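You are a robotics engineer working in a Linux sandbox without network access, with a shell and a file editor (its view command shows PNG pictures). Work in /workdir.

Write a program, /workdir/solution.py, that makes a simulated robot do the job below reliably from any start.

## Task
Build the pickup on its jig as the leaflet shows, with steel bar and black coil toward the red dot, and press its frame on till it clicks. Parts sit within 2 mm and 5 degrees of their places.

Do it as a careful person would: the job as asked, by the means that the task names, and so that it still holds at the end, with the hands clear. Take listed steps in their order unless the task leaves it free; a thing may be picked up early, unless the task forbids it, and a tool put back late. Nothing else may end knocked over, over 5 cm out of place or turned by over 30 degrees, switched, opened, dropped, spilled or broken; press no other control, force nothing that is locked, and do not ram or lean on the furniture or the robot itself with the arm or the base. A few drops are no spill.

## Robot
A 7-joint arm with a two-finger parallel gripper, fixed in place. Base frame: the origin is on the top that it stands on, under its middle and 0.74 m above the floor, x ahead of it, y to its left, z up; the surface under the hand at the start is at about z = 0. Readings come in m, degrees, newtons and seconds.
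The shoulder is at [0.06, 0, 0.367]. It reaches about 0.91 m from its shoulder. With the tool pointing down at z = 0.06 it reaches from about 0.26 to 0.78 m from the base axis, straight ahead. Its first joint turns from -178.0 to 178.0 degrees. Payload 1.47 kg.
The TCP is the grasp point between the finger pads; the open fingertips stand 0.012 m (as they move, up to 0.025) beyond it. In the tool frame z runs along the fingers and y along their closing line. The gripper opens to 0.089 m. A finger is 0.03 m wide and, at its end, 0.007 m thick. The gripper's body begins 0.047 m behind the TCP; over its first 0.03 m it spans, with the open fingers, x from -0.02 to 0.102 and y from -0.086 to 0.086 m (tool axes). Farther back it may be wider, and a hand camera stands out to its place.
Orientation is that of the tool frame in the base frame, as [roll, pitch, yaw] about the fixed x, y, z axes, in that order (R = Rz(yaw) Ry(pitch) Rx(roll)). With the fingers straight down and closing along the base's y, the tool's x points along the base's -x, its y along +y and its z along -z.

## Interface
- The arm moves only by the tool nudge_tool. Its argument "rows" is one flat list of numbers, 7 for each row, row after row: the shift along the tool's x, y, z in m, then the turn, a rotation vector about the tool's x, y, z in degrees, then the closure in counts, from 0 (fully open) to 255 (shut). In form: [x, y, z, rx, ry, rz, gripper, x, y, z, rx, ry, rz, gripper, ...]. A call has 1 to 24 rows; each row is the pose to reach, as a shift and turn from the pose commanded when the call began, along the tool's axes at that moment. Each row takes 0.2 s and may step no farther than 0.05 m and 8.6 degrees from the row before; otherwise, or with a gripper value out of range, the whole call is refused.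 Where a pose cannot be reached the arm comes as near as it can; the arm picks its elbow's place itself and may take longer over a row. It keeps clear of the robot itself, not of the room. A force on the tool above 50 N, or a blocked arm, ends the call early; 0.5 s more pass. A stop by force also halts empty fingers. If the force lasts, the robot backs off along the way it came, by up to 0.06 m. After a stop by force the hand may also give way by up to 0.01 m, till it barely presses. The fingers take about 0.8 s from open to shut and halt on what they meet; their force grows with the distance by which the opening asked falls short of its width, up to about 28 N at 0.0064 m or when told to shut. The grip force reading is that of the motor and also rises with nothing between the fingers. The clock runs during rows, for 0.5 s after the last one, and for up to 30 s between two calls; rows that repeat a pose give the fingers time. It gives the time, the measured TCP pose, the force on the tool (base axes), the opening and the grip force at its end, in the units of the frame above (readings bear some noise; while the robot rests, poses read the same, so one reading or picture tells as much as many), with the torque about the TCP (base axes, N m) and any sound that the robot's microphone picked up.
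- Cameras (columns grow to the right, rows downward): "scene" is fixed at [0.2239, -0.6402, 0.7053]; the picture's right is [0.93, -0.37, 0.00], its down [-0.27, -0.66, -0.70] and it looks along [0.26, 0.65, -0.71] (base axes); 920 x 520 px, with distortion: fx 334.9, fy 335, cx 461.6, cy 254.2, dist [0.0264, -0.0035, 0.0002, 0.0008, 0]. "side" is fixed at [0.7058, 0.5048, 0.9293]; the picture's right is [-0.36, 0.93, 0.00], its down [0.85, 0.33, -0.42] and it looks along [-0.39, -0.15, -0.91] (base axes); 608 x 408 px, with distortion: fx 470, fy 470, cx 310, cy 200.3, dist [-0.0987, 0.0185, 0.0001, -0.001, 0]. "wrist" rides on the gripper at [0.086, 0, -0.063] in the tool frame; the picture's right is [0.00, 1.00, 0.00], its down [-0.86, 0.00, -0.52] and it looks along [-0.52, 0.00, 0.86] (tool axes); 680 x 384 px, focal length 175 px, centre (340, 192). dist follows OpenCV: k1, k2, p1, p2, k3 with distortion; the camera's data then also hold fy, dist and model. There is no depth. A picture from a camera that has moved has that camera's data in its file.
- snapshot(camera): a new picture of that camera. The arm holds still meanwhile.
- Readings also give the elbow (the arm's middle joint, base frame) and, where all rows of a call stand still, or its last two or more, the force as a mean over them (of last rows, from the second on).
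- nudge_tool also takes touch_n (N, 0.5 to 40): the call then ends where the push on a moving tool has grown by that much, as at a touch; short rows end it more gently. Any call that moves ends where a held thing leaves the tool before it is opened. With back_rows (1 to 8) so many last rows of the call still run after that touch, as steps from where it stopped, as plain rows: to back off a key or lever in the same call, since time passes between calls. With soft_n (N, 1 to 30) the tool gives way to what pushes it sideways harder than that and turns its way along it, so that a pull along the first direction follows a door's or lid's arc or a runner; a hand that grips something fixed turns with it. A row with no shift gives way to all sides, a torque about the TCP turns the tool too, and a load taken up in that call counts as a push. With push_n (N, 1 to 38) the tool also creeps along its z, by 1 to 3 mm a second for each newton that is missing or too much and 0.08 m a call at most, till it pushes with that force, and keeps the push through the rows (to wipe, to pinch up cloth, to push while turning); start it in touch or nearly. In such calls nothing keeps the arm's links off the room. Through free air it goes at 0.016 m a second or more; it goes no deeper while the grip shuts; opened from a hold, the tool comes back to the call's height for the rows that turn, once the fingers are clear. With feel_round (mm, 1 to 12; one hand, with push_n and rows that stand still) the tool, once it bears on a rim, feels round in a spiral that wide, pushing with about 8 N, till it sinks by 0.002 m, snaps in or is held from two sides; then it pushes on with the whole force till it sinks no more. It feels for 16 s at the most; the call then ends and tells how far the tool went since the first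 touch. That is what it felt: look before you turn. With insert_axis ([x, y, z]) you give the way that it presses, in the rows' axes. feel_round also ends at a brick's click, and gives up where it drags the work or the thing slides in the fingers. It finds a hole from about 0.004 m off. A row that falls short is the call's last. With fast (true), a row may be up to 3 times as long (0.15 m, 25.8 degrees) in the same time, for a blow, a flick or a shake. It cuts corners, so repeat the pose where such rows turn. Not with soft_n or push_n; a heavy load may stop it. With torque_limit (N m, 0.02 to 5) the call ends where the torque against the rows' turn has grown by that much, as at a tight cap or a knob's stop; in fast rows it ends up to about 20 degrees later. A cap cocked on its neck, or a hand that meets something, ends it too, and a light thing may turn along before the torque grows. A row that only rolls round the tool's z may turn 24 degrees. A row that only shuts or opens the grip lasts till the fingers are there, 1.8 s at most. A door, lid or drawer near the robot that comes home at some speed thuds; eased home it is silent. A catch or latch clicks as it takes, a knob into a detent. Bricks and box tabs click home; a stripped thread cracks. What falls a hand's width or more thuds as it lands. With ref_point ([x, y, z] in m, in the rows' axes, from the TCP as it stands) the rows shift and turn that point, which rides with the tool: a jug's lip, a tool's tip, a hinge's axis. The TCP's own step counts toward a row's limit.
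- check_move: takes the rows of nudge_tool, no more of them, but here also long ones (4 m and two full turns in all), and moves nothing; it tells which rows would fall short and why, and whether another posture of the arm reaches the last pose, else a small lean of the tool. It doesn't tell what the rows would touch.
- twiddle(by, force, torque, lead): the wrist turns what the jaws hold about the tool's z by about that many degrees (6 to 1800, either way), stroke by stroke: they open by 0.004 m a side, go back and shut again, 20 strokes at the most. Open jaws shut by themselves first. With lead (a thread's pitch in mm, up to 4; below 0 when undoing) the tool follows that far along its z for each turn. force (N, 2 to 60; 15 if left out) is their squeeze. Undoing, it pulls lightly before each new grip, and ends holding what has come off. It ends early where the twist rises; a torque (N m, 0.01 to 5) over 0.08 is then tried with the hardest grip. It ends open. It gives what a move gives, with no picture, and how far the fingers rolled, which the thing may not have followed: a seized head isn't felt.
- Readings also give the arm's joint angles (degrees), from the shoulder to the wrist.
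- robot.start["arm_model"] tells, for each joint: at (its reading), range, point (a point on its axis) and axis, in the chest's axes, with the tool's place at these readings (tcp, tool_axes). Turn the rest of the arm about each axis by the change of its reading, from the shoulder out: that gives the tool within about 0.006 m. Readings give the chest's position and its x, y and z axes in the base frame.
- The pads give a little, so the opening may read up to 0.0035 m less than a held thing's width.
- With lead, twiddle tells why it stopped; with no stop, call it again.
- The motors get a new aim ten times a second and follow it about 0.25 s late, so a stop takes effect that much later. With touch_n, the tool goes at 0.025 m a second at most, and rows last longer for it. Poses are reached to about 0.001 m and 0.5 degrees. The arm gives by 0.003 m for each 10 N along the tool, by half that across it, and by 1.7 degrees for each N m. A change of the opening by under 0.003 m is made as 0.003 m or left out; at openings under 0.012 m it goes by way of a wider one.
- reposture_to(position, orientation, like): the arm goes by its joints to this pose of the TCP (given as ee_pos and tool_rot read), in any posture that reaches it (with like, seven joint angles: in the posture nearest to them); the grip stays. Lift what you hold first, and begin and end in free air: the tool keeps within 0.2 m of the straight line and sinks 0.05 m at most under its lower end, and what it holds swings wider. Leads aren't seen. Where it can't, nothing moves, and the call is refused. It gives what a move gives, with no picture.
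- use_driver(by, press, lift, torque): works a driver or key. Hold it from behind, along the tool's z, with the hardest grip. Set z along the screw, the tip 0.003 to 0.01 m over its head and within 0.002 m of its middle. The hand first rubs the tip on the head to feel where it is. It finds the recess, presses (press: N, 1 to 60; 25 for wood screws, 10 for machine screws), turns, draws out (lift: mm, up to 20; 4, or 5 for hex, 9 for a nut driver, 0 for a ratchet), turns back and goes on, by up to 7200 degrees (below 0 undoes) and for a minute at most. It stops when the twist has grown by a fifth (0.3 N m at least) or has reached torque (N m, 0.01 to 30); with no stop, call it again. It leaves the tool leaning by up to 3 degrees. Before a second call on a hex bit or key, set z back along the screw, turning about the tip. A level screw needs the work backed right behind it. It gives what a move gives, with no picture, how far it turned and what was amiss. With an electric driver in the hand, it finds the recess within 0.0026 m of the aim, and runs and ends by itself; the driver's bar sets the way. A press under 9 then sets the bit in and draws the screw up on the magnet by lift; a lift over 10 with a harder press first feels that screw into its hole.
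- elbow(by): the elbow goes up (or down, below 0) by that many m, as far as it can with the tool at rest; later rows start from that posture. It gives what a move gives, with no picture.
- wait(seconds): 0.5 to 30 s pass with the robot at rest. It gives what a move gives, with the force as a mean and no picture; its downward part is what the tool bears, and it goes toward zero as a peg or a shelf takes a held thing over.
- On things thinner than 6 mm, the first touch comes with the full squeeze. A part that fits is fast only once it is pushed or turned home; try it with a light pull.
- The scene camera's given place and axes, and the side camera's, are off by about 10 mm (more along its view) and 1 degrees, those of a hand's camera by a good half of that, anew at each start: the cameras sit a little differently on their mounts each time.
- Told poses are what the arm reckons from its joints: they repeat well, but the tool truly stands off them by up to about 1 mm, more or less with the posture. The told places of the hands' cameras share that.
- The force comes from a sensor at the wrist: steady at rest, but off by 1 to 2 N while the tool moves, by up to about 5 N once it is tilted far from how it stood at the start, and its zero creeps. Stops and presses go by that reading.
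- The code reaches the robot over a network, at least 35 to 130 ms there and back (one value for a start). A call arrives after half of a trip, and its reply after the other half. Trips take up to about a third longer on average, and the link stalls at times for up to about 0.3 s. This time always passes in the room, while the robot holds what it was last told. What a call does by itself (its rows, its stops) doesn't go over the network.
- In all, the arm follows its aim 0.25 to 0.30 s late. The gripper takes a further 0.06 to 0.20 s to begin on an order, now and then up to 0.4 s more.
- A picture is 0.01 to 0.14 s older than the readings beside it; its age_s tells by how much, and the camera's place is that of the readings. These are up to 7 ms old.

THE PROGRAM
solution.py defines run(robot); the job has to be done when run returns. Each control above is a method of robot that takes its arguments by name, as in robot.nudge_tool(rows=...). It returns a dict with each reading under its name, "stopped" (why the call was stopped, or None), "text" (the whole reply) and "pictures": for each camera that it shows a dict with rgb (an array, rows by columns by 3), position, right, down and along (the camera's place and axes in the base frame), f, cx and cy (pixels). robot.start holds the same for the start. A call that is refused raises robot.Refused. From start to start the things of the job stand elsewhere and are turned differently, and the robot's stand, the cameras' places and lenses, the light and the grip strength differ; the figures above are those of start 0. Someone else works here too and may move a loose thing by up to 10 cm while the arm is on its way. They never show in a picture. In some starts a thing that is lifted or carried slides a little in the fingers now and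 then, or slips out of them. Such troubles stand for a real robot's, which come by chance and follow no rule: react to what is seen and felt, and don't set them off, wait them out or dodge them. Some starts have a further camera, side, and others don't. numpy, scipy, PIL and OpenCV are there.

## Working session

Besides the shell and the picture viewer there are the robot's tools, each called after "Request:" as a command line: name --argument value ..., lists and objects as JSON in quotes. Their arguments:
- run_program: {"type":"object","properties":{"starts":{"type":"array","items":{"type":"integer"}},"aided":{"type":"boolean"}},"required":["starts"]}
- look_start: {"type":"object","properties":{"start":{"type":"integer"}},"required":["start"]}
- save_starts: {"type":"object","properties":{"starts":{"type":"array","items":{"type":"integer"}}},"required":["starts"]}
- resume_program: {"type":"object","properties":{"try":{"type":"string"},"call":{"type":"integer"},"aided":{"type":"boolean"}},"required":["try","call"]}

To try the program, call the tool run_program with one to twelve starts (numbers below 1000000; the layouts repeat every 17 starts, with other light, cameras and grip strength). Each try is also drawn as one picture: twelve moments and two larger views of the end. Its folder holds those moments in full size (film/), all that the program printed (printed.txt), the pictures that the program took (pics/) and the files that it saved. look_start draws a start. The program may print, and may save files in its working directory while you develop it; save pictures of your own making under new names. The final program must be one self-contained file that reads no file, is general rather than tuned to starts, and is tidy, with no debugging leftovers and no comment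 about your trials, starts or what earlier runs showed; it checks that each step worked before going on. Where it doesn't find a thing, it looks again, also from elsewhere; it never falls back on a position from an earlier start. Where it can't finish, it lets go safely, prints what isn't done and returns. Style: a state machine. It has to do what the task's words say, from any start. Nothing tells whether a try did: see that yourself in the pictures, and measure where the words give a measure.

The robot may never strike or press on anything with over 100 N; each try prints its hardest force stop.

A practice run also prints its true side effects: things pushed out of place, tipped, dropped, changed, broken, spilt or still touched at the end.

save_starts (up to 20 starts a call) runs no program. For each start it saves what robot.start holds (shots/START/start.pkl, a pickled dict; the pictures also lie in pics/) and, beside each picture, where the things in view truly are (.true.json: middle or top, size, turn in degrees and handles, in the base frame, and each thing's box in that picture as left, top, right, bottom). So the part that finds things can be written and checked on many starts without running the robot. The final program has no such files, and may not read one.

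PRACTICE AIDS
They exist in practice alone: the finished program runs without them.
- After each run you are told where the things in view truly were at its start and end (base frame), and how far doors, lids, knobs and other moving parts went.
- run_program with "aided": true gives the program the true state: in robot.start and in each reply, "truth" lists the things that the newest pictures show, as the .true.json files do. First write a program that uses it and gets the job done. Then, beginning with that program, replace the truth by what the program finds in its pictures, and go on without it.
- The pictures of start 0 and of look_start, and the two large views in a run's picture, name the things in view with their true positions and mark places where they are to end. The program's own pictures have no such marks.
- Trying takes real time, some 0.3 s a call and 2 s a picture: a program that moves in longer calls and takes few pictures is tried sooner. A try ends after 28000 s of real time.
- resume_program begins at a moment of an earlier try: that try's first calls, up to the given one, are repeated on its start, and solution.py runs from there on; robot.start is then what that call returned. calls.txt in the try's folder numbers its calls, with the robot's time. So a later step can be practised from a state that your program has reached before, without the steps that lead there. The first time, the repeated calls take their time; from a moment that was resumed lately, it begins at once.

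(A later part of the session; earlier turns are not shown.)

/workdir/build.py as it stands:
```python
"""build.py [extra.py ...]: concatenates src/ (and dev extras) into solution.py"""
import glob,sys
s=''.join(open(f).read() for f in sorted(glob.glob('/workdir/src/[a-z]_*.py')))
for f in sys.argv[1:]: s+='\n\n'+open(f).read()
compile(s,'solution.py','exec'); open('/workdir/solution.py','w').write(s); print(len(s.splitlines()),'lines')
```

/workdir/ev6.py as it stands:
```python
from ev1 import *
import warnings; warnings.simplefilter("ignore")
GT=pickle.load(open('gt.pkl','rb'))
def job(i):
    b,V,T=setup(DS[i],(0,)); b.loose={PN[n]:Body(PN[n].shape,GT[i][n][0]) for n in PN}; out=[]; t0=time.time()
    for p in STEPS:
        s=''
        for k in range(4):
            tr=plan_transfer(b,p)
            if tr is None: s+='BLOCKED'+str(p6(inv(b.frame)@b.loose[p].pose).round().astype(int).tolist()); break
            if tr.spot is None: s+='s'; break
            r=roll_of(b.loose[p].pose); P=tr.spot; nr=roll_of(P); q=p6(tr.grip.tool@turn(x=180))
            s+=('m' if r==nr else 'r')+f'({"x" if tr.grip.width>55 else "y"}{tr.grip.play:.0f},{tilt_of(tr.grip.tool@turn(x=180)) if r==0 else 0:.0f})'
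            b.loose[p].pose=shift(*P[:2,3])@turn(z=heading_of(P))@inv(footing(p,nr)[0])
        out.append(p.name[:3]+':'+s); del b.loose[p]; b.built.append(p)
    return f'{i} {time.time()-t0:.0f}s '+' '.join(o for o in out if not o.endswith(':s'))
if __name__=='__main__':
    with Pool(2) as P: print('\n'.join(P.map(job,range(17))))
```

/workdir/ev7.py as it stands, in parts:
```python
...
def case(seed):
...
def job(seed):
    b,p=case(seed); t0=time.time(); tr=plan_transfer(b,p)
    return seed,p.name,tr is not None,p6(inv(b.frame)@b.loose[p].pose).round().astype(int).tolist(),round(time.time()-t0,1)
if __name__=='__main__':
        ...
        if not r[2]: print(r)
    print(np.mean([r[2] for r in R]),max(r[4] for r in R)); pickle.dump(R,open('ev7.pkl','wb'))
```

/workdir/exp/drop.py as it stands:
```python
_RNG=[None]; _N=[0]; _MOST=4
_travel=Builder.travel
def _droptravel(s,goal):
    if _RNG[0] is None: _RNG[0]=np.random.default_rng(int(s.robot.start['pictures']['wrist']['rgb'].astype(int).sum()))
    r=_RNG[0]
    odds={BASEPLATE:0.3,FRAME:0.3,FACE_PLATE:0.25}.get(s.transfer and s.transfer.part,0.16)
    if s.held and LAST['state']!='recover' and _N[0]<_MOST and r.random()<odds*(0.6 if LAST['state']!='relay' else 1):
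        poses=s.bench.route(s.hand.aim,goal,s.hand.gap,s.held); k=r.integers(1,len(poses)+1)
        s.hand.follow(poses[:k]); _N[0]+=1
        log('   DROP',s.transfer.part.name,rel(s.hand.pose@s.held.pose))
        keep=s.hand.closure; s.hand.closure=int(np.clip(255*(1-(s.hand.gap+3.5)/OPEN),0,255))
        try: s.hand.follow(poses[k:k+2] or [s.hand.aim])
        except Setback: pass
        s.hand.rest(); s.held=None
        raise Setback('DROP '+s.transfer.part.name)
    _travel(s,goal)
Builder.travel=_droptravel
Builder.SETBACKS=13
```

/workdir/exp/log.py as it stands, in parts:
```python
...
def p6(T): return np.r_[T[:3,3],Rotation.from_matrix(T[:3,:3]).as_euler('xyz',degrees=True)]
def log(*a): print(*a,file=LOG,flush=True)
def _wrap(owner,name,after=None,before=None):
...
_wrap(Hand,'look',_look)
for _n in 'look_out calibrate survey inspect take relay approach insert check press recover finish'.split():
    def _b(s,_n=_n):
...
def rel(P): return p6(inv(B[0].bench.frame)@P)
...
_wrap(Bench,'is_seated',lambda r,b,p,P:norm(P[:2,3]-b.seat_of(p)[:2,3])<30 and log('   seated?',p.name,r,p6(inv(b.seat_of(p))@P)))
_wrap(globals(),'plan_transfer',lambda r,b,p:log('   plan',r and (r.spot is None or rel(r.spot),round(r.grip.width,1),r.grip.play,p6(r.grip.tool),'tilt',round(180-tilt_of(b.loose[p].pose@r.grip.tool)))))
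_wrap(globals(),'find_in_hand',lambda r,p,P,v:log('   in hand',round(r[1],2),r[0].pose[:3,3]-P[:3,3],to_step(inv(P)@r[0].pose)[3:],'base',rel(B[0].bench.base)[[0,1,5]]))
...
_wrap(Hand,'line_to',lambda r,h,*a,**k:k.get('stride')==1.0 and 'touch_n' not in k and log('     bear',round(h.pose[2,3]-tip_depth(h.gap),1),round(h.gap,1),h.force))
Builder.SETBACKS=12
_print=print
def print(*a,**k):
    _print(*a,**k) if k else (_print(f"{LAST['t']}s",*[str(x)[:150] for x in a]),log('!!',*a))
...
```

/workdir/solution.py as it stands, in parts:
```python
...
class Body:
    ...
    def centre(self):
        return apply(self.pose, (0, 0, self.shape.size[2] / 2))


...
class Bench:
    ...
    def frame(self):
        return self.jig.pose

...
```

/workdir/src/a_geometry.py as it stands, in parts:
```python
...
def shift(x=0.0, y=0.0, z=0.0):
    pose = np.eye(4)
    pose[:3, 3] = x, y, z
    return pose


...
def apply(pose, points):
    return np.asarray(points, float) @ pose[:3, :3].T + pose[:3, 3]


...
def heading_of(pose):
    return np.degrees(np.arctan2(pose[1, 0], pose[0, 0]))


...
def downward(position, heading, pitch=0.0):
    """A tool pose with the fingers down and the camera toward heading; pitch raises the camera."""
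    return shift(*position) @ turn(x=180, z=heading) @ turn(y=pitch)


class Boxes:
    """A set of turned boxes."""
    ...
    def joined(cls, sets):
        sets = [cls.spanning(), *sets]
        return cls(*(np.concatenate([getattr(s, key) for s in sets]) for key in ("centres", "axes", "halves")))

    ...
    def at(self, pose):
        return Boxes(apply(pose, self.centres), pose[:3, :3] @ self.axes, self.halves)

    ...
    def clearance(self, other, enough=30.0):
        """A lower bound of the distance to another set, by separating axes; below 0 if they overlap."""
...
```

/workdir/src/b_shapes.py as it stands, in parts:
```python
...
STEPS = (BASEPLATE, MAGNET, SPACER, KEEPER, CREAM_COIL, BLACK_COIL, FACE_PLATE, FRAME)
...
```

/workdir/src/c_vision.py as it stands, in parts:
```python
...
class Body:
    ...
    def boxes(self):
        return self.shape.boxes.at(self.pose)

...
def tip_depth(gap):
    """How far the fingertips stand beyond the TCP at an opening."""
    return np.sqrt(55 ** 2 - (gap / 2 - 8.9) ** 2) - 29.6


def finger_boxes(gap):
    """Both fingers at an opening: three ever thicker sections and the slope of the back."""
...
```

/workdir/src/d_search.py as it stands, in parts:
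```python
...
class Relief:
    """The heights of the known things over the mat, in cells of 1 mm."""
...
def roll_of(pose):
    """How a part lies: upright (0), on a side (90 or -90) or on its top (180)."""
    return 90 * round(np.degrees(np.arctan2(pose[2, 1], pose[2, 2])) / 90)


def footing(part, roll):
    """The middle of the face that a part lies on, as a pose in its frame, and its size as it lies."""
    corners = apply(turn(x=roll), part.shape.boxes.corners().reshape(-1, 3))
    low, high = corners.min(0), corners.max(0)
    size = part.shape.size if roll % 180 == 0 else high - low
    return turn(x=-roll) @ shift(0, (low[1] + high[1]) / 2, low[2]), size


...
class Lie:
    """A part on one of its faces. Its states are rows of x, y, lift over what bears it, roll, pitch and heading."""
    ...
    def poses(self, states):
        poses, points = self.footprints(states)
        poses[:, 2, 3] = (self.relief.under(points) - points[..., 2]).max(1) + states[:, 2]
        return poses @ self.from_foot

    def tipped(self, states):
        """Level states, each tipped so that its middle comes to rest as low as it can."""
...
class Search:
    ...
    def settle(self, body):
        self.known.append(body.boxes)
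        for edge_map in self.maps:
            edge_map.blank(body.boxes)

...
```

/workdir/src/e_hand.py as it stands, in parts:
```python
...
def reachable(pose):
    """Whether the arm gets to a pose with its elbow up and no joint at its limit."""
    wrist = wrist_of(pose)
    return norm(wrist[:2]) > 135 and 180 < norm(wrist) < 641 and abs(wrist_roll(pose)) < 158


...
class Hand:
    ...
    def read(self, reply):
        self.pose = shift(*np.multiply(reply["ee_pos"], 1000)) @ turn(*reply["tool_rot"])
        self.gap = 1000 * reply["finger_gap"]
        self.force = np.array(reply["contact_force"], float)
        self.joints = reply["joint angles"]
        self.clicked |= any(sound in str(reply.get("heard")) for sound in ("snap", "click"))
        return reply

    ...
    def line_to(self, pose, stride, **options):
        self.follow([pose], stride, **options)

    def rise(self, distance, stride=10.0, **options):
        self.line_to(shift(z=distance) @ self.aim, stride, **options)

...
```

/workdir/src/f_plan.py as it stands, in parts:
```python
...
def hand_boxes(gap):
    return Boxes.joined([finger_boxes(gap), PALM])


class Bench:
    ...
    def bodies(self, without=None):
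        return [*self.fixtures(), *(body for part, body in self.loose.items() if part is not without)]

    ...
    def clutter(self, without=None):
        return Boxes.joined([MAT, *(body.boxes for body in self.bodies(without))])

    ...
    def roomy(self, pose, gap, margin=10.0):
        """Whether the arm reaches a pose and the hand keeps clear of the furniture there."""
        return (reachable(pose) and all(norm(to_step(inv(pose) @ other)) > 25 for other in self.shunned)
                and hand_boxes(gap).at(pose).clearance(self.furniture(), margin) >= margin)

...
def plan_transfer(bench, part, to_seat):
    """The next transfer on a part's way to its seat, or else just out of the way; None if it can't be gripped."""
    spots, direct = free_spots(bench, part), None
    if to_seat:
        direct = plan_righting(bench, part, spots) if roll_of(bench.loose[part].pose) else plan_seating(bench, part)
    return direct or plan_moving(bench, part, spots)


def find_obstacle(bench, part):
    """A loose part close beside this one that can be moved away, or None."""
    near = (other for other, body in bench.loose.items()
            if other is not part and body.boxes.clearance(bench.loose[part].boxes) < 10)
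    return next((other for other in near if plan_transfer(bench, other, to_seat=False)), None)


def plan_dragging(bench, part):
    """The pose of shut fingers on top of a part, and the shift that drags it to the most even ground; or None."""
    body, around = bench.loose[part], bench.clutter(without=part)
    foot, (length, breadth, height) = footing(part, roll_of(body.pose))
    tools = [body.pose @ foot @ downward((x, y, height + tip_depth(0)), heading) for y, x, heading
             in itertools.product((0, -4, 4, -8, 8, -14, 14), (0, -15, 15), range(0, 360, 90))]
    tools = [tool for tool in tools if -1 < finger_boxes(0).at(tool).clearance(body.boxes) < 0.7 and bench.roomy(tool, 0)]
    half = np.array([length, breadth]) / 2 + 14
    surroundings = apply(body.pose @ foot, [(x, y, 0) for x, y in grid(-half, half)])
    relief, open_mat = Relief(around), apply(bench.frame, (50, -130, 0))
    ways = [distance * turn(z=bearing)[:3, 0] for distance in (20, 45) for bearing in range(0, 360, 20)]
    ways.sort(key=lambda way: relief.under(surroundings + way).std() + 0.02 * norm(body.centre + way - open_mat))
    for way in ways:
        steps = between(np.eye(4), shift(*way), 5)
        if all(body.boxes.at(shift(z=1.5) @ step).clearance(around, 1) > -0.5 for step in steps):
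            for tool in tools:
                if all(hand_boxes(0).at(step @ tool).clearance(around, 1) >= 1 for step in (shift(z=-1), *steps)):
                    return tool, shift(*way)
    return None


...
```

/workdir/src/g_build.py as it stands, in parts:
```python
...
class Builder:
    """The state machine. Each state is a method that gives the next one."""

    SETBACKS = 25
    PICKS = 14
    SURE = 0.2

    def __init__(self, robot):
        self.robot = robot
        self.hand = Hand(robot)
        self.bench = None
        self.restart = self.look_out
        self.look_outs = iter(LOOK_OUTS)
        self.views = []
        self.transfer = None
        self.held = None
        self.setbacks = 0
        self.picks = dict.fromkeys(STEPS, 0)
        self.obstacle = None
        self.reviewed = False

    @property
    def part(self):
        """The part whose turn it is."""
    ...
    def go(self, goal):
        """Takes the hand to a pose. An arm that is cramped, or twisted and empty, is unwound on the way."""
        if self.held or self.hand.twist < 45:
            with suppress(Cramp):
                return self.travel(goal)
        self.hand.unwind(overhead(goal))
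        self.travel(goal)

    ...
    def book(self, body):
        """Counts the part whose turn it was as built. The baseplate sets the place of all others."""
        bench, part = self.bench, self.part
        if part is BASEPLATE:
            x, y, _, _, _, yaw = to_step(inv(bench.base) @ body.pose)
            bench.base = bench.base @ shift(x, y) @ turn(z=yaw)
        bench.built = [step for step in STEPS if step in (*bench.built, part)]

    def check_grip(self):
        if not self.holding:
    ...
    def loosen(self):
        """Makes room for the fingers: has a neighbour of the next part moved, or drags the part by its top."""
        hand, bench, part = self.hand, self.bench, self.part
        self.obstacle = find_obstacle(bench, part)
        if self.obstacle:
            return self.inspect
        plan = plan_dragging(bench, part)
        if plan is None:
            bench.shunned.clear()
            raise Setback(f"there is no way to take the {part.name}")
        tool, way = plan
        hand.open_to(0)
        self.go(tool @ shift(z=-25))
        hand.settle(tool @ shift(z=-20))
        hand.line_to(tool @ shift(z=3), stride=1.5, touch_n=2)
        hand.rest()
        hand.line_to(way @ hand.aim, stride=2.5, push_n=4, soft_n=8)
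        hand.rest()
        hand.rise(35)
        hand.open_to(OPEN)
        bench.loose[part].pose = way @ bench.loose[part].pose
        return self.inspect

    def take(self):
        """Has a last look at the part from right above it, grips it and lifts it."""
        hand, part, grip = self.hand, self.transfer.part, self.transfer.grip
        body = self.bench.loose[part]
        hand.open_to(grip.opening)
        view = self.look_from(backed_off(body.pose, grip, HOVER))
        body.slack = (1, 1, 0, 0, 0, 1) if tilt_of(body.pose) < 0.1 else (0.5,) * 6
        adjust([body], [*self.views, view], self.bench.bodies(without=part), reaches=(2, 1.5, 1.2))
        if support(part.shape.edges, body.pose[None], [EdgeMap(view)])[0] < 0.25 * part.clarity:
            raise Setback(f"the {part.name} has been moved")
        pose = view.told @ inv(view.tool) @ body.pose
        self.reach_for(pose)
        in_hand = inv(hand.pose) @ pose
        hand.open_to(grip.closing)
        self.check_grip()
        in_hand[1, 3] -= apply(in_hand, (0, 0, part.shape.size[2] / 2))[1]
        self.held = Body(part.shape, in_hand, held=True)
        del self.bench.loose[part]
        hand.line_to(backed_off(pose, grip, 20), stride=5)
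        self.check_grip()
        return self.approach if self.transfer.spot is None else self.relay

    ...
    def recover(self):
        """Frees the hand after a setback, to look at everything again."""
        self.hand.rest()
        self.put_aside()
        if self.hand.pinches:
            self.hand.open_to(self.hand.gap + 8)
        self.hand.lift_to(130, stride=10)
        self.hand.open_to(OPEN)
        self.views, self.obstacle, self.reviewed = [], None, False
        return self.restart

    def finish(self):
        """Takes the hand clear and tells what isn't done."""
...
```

```bash
cd /workdir && export OMP_NUM_THREADS=1 && python3 - <<'E'
p='src/g_build.py'; s=open(p).read()
s=s.replace('''        self.obstacle = None
        self.reviewed = False

''','''        self.obstacle = None
        self.trusted = set()
        self.reviewed = False

''',1)
s=s.replace('''        bench.built = [step for step in STEPS if step in (*bench.built, part)]
''','''        bench.built = [step for step in STEPS if step in (*bench.built, part)]
        self.trusted.add(part)
''')
s=s.replace('''        del self.bench.loose[part]
        hand.line_to(backed''','''        del self.bench.loose[part]
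        self.trusted = set(self.bench.built)
        hand.line_to(backed''')
s=s.replace('''        self.views, self.obstacle, self.reviewed = [], None, False
''','''        self.views, self.obstacle, self.reviewed = [], None, False
        if self.bench:
            self.bench.built = [part for part in STEPS if part in self.trusted]
''')
s=s.replace('''    """The state machine. Each state is a method that gives the next one."""
''','''    """The state machine. Each state is a method that gives the next one.

    obstacle is a part that has to be moved before the next one, and reviewed tells that the stack has just been
    looked over. A part that a review misses in the stack stays trusted till it has been picked up elsewhere.
    """
''')
open(p,'w').write(s)
p='exp/log.py'; s=open(p).read()
s=s.replace("survey inspect take","survey review inspect loosen take")
s=s.replace("lambda r,b,p:log('   plan',","lambda r,b,p,**k:log('   plan',p.name,")
s=s.replace("Builder.SETBACKS=12","_wrap(globals(),'plan_dragging',lambda r,b,p:log('   drag',r and (p6(inv(b.loose[p].pose)@r[0]),inv(b.frame)[:3,:3]@r[1][:3,3])))\n_wrap(Hand,'line_to',lambda r,h,*a,**k:'push_n' in k and log('     dragged',h.pose[:3,3]-a[0][:3,3],h.force))\n_wrap(Search,'candidates',lambda r,s,p,**k:k and log('   faint',[(round(float(m),2),rel(x.pose).round().astype(int).tolist()) for m,x in r[:3]]))\nBuilder.SETBACKS=12")
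open(p,'w').write(s)
p='ev7.py'; s=open(p).read()
s=s.replace("tr=plan_transfer(b,p)\n    return seed,p.name,tr is not None,p6(inv(b.frame)@b.loose[p].pose).round().astype(int).tolist(),round(time.time()-t0,1)",
'''tr=plan_transfer(b,p,True); txt=''; P0=b.loose[p].pose
    for _ in range(3):
        if tr: break
        o=find_obstacle(b,p)
        if o: txt+=' move '+o.name; del b.loose[o]
        else:
            d=plan_dragging(b,p)
            if not d: txt+=' STUCK'; break
            P=d[1]@b.loose[p].pose; txt+=f' drag{(inv(b.frame)@d[1]@b.frame)[:2,3].round()}'
            lie=Lie(p,roll_of(P),Relief(Boxes.joined(x.boxes for x in b.bodies(without=p)))); b.loose[p].pose=lie.poses(lie.tipped(np.array([[*P[:2,3],0,0,0,heading_of(P)]])))[0]
        tr=plan_transfer(b,p,True)
    return seed,p.name,not txt,txt,tr is not None,p6(inv(b.frame)@P0).round().astype(int).tolist(),round(time.time()-t0,1)''').replace("max(r[4] for r in R)","np.mean([r[4] for r in R]),max(r[-1] for r in R)")
open(p,'w').write(s)
E
sed -i 's/plan_transfer(b,p)/plan_transfer(b,p,True)/' ev6.py; time python3 ev7.py "range(900)"
```

```text
17
(547, 'baseplate', False, ' STUCK', False, [-92, -5, 6, -24, -4, 85], 1.1)
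(699, 'black coil', False, ' STUCK', False, [-9, 168, 0, 0, 0, 39], 1.6)
(9, 'face plate', False, ' drag[ -4. -45.] drag[ 12. -43.] STUCK', False, [-116, 36, 8, 10, -9, 123], 0.3)
(108, 'face plate', False, ' drag[-35. -29.]', True, [141, -65, 15, 28, 0, -94], 0.2)
(120, 'face plate', False, ' drag[ 22. -39.]', True, [-42, -51, 20, -8, 1, -172], 0.1)
(144, 'face plate', False, ' STUCK', False, [-75, -28, 19, -14, -13, 47], 0.1)
(159, 'face plate', False, ' drag[ -8. -44.] drag[  8. -44.]', True, [119, 15, 6, 18, -1, -78], 0.3)
(217, 'face plate', False, ' move frame drag[ -8. -44.]', True, [-94, 7, 15, 12, -9, -57], 0.4)
(369, 'face plate', False, ' STUCK', False, [86, -37, 13, -32, 6, -82], 0.1)
(370, 'face plate', False, ' drag[45. -0.]', True, [-104, 116, 4, -3, -5, -143], 0.1)
(420, 'face plate', False, ' drag[ -3. -20.] drag[  8. -44.] drag[ 34. -29.]', False, [-113, -22, 8, 9, 10, 52], 0.4)
(477, 'face plate', False, ' STUCK', False, [-84, -26, 16, -7, 24, 164], 0.1)
(531, 'face plate', False, ' drag[-8. 44.]', True, [112, 27, 8, 14, -6, -56], 0.2)
(557, 'face plate', False, ' drag[-34.  29.]', True, [-65, 30, 24, 10, -19, -27], 0.2)
(657, 'face plate', False, ' STUCK', False, [57, -2, 33, 29, -24, 125], 0.1)
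(664, 'face plate', False, ' STUCK', False, [-99, -45, 11, -25, 6, 78], 0.1)
(827, 'face plate', False, ' STUCK', False, [-59, -30, 31, -29, -25, 53], 0.1)
(899, 'face plate', False, ' STUCK', False, [-56, -10, 33, 29, -24, -53], 0.1)
(355, 'magnet', False, ' drag[ 15. -13.]', True, [83, 32, 0, 0, 0, -94], 1.3)
(665, 'spacer', False, ' drag[-15. -13.]', True, [-83, -23, 0, 0, 0, -96], 1.6)
(797, 'spacer', False, ' STUCK', False, [17, 166, 0, 0, 0, 48], 0.9)
(18, 'steel bar', False, ' drag[-42. -15.]', True, [47, -61, 0, 0, 0, 169], 1.3)
0.9755555555555555 0.9866666666666667 1.6
real	1m58.185s
user	3m43.720s
sys	0m0.229s
```

```bash
cd /workdir && export OMP_NUM_THREADS=1 && cat > t15.py <<'E'
from ev7 import *
for seed in (547,699,797,144,369,477,657,664,827,899):
    bench,part=case(seed); body, around = bench.loose[part], bench.clutter(without=part)
    foot, (length, breadth, height) = footing(part, roll_of(body.pose))
    tools = [body.pose @ foot @ downward((x, y, height + tip_depth(0)), heading) for y, x, heading in itertools.product((0, -4, 4, -8, 8, -14, 14), (0, -15, 15), range(0, 360, 90))]
    t1=[t for t in tools if -1 < finger_boxes(0).at(t).clearance(body.boxes) < 0.7]; t2=[t for t in t1 if reachable(t)]; t3=[t for t in t2 if bench.roomy(t,0)]
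    t4=[t for t in t3 if hand_boxes(0).at(t).clearance(around,1)>=1]
    print(seed,part.name,len(t1),len(t2),len(t3),len(t4),'now',round(body.boxes.clearance(around,1),1),round(body.boxes.at(shift(z=1.5)).clearance(around,1),1),'leaflet',p6(inv(bench.frame)@bench.leaflet)[[1,5]],p6(bench.frame)[[0,1,5]])
E
python3 t15.py
```

```text
547 baseplate 28 0 0 0 now 0.1 1 leaflet [176.39  -6.95] [349.35  96.48   0.02]
699 black coil 30 15 0 0 now 0.0 1 leaflet [164.47   4.06] [400.07 197.17   0.07]
797 spacer 72 57 0 0 now 0.0 1 leaflet [164.47   4.06] [400.07 197.17   0.07]
144 face plate 84 0 0 0 now -0.9 0.5 leaflet [176.39  -6.95] [349.35  96.48   0.02]
369 face plate 84 0 0 0 now -0.3 1 leaflet [198.94   1.06] [320.94 456.92  45.01]
477 face plate 84 0 0 0 now -0.4 0.9 leaflet [195.98   6.07] [349.98 146.73   0.05]
657 face plate 84 0 0 0 now -0.5 0.7 leaflet [209.5   -1.93] [550.43 196.19  -0.09]
664 face plate 84 0 0 0 now -0.1 0.5 leaflet [195.98   6.07] [349.98 146.73   0.05]
827 face plate 84 0 0 0 now -1.2 0.0 leaflet [206.99  -0.92] [ 351.36 -214.88  -45.07]
899 face plate 84 0 0 0 now -1.7 -0.5 leaflet [193.56   2.98] [349.82 146.73   0.04]
```

```bash
cd /workdir && export OMP_NUM_THREADS=1 && python3 - <<'E'
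p='src/f_plan.py'; s=open(p).read()
old=s[s.index("def plan_dragging(bench, part):"):s.index("    half = np.array([length, breadth])")]
s=s.replace(old,'''def presses(bench, part):
    """Poses of the tool at which the shut fingers stand on top of a part."""
    body, fingers = bench.loose[part], finger_boxes(0)
    foot, (_, _, height) = footing(part, roll_of(body.pose))
    for pitch, y, x, swing in itertools.product((0, -20, 20), (0, -4, 4, -8, 8, -14, 14), (0, -15, 15), (0, 90, 180, 270)):
        tool = downward(apply(body.pose @ foot, (x, y, height)), heading_of(body.pose) + swing, pitch)
        tool = tool @ shift(z=-tip_depth(0))
        lift = next((z for z in range(-1, 14) if fingers.at(shift(z=z) @ tool).clearance(body.boxes, 1) > 0), -1)
        if lift >= 0 and bench.roomy(tool, 0):
            yield shift(z=lift) @ tool


def plan_dragging(bench, part):
    """The pose of shut fingers on top of a part, and the shift that drags it to the most even ground; or None."""
    body, around = bench.loose[part], bench.clutter(without=part)
    foot, (length, breadth, _) = footing(part, roll_of(body.pose))
    tools = [tool for tool in presses(bench, part) if hand_boxes(0).at(shift(z=-2) @ tool).clearance(around, 1) > 0.5]
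''')
s=s.replace("for step in (shift(z=-1), *steps)):","for step in steps):")
s=s.replace("if all(body.boxes.at(shift(z=1.5) @ step).clearance(around, 1) > -0.5 for step in steps):","if all(body.boxes.at(shift(z=2.5) @ step).clearance(around, 1) > -0.5 for step in steps):")
open(p,'w').write(s)
p='src/g_build.py'; s=open(p).read()
s=s.replace('''        self.go(tool @ shift(z=-25))
        hand.settle(tool @ shift(z=-20))
        hand.line_to(tool @ shift(z=3), stride=1.5, touch_n=2)
''','''        self.go(shift(z=25) @ tool)
        hand.settle(shift(z=20) @ tool)
        hand.rise(-24, stride=1.5, touch_n=2)
''')
open(p,'w').write(s)
E
sed -i 's/for _ in range(3):/for _ in range(5):/' ev7.py; time python3 ev7.py "[547,699,9,108,120,144,159,217,369,370,420,477,531,557,657,664,827,899,355,665,797,18]+list(range(900,1500))"
```

```text
17
(547, 'baseplate', False, ' drag[  3. -20.] drag[-23. -39.]', True, [-92, -5, 6, -24, -4, 85], 2.8)
(699, 'black coil', False, ' STUCK', False, [-9, 168, 0, 0, 0, 39], 1.5)
(9, 'face plate', False, ' drag[ -4. -45.] drag[ 12. -43.] drag[ 26. -37.] drag[ 37. -26.]', True, [-116, 36, 8, 10, -9, 123], 1.1)
(108, 'face plate', False, ' drag[-35. -29.]', True, [141, -65, 15, 28, 0, -94], 0.5)
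(120, 'face plate', False, ' drag[ 22. -39.]', True, [-42, -51, 20, -8, 1, -172], 0.3)
(144, 'face plate', False, ' drag[-23. -39.] drag[ 22. -39.] drag[ 42. -15.]', True, [-75, -28, 19, -14, -13, 47], 0.8)
(159, 'face plate', False, ' drag[ -8. -44.] drag[  8. -44.]', True, [119, 15, 6, 18, -1, -78], 0.7)
(217, 'face plate', False, ' move frame drag[ -8. -44.]', True, [-94, 7, 15, 12, -9, -57], 0.6)
(369, 'face plate', False, ' drag[  4. -45.]', True, [86, -37, 13, -32, 6, -82], 0.7)
(370, 'face plate', False, ' drag[45. -0.]', True, [-104, 116, 4, -3, -5, -143], 0.3)
(420, 'face plate', False, ' drag[ -8. -44.] drag[ 22. -39.] drag[ 42. -15.]', True, [-113, -22, 8, 9, 10, 52], 1.3)
(477, 'face plate', False, ' drag[  3. -20.] drag[  8. -44.] drag[ 42. -15.]', True, [-84, -26, 16, -7, 24, 164], 1.5)
(531, 'face plate', False, ' drag[  8. -44.] drag[  3. -20.]', True, [112, 27, 8, 14, -6, -56], 0.8)
(557, 'face plate', False, ' drag[-34.  29.]', True, [-65, 30, 24, 10, -19, -27], 1.0)
(657, 'face plate', False, ' drag[45.  0.]', True, [57, -2, 33, 29, -24, 125], 0.4)
(664, 'face plate', False, ' drag[ -3. -20.] drag[  8. -44.] drag[45. -0.]', True, [-99, -45, 11, -25, 6, 78], 1.2)
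(827, 'face plate', False, ' drag[-45.  -4.] drag[ -4. -45.]', True, [-59, -30, 31, -29, -25, 53], 1.0)
(899, 'face plate', False, ' drag[-34. -29.] drag[  8. -44.] drag[ 34. -29.]', True, [-56, -10, 33, 29, -24, -53], 1.0)
(1028, 'face plate', False, ' drag[ 8. 44.]', True, [-35, 59, 16, 11, 21, 122], 0.4)
(1085, 'face plate', False, ' drag[-8. 44.]', True, [-113, 7, 9, 5, 12, 48], 0.5)
(1431, 'face plate', False, ' drag[ -4. -45.] drag[ 37. -26.]', True, [-58, -30, 32, -12, -34, 23], 0.8)
(1374, 'frame', False, ' STUCK', False, [-103, 173, 0, 0, 0, -102], 1.3)
(355, 'magnet', False, ' drag[ 15. -13.]', True, [83, 32, 0, 0, 0, -94], 1.4)
(1170, 'magnet', False, ' move cream coil', True, [-58, -61, 0, 0, 0, 165], 1.5)
(1463, 'magnet', False, ' move face plate', True, [132, -37, 6, 0, 0, 94], 1.3)
(665, 'spacer', False, ' drag[-15. -13.]', True, [-83, -23, 0, 0, 0, -96], 1.4)
(797, 'spacer', False, ' STUCK', False, [17, 166, 0, 0, 0, 48], 1.1)
(1015, 'spacer', False, ' drag[-42.  15.]', True, [21, 62, 0, 0, 0, -169], 1.3)
(18, 'steel bar', False, ' drag[ 42. -15.]', True, [47, -61, 0, 0, 0, 169], 1.1)
(1227, 'steel bar', False, ' drag[-3. 20.]', True, [52, 76, 1, 19, 0, -125], 1.0)
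(1228, 'steel bar', False, ' move frame', True, [-90, 8, 4, 90, 0, 89], 2.3)
0.9501607717041801 0.9951768488745981 2.8
real	1m27.677s
user	2m45.782s
sys	0m0.225s
```

```bash
cd /workdir && cat >> exp/drop.py <<'E'
_plan=plan_transfer; _F=[0]
def plan_transfer(b,p,to_seat):
    if to_seat and _N[0]>_F[0] and B[0].part is p and LAST['state']=='inspect':
        _F[0]=_N[0]
        if norm(b.loose[p].centre[:2]-b.frame[:2,3])<150: log('   FORCED no plan'); return None
    return _plan(b,p,to_seat=to_seat)
E
python3 build.py exp/log.py exp/drop.py && mkdir -p bak/c8a && cp src/*.py bak/c8a/ && python3 -c "
import ast;ast.parse(open('solution.py').read())" && awk 'length>120{print FILENAME": "FNR}' src/*.py
```

```text
2000 lines
src/f_plan.py: 313
```

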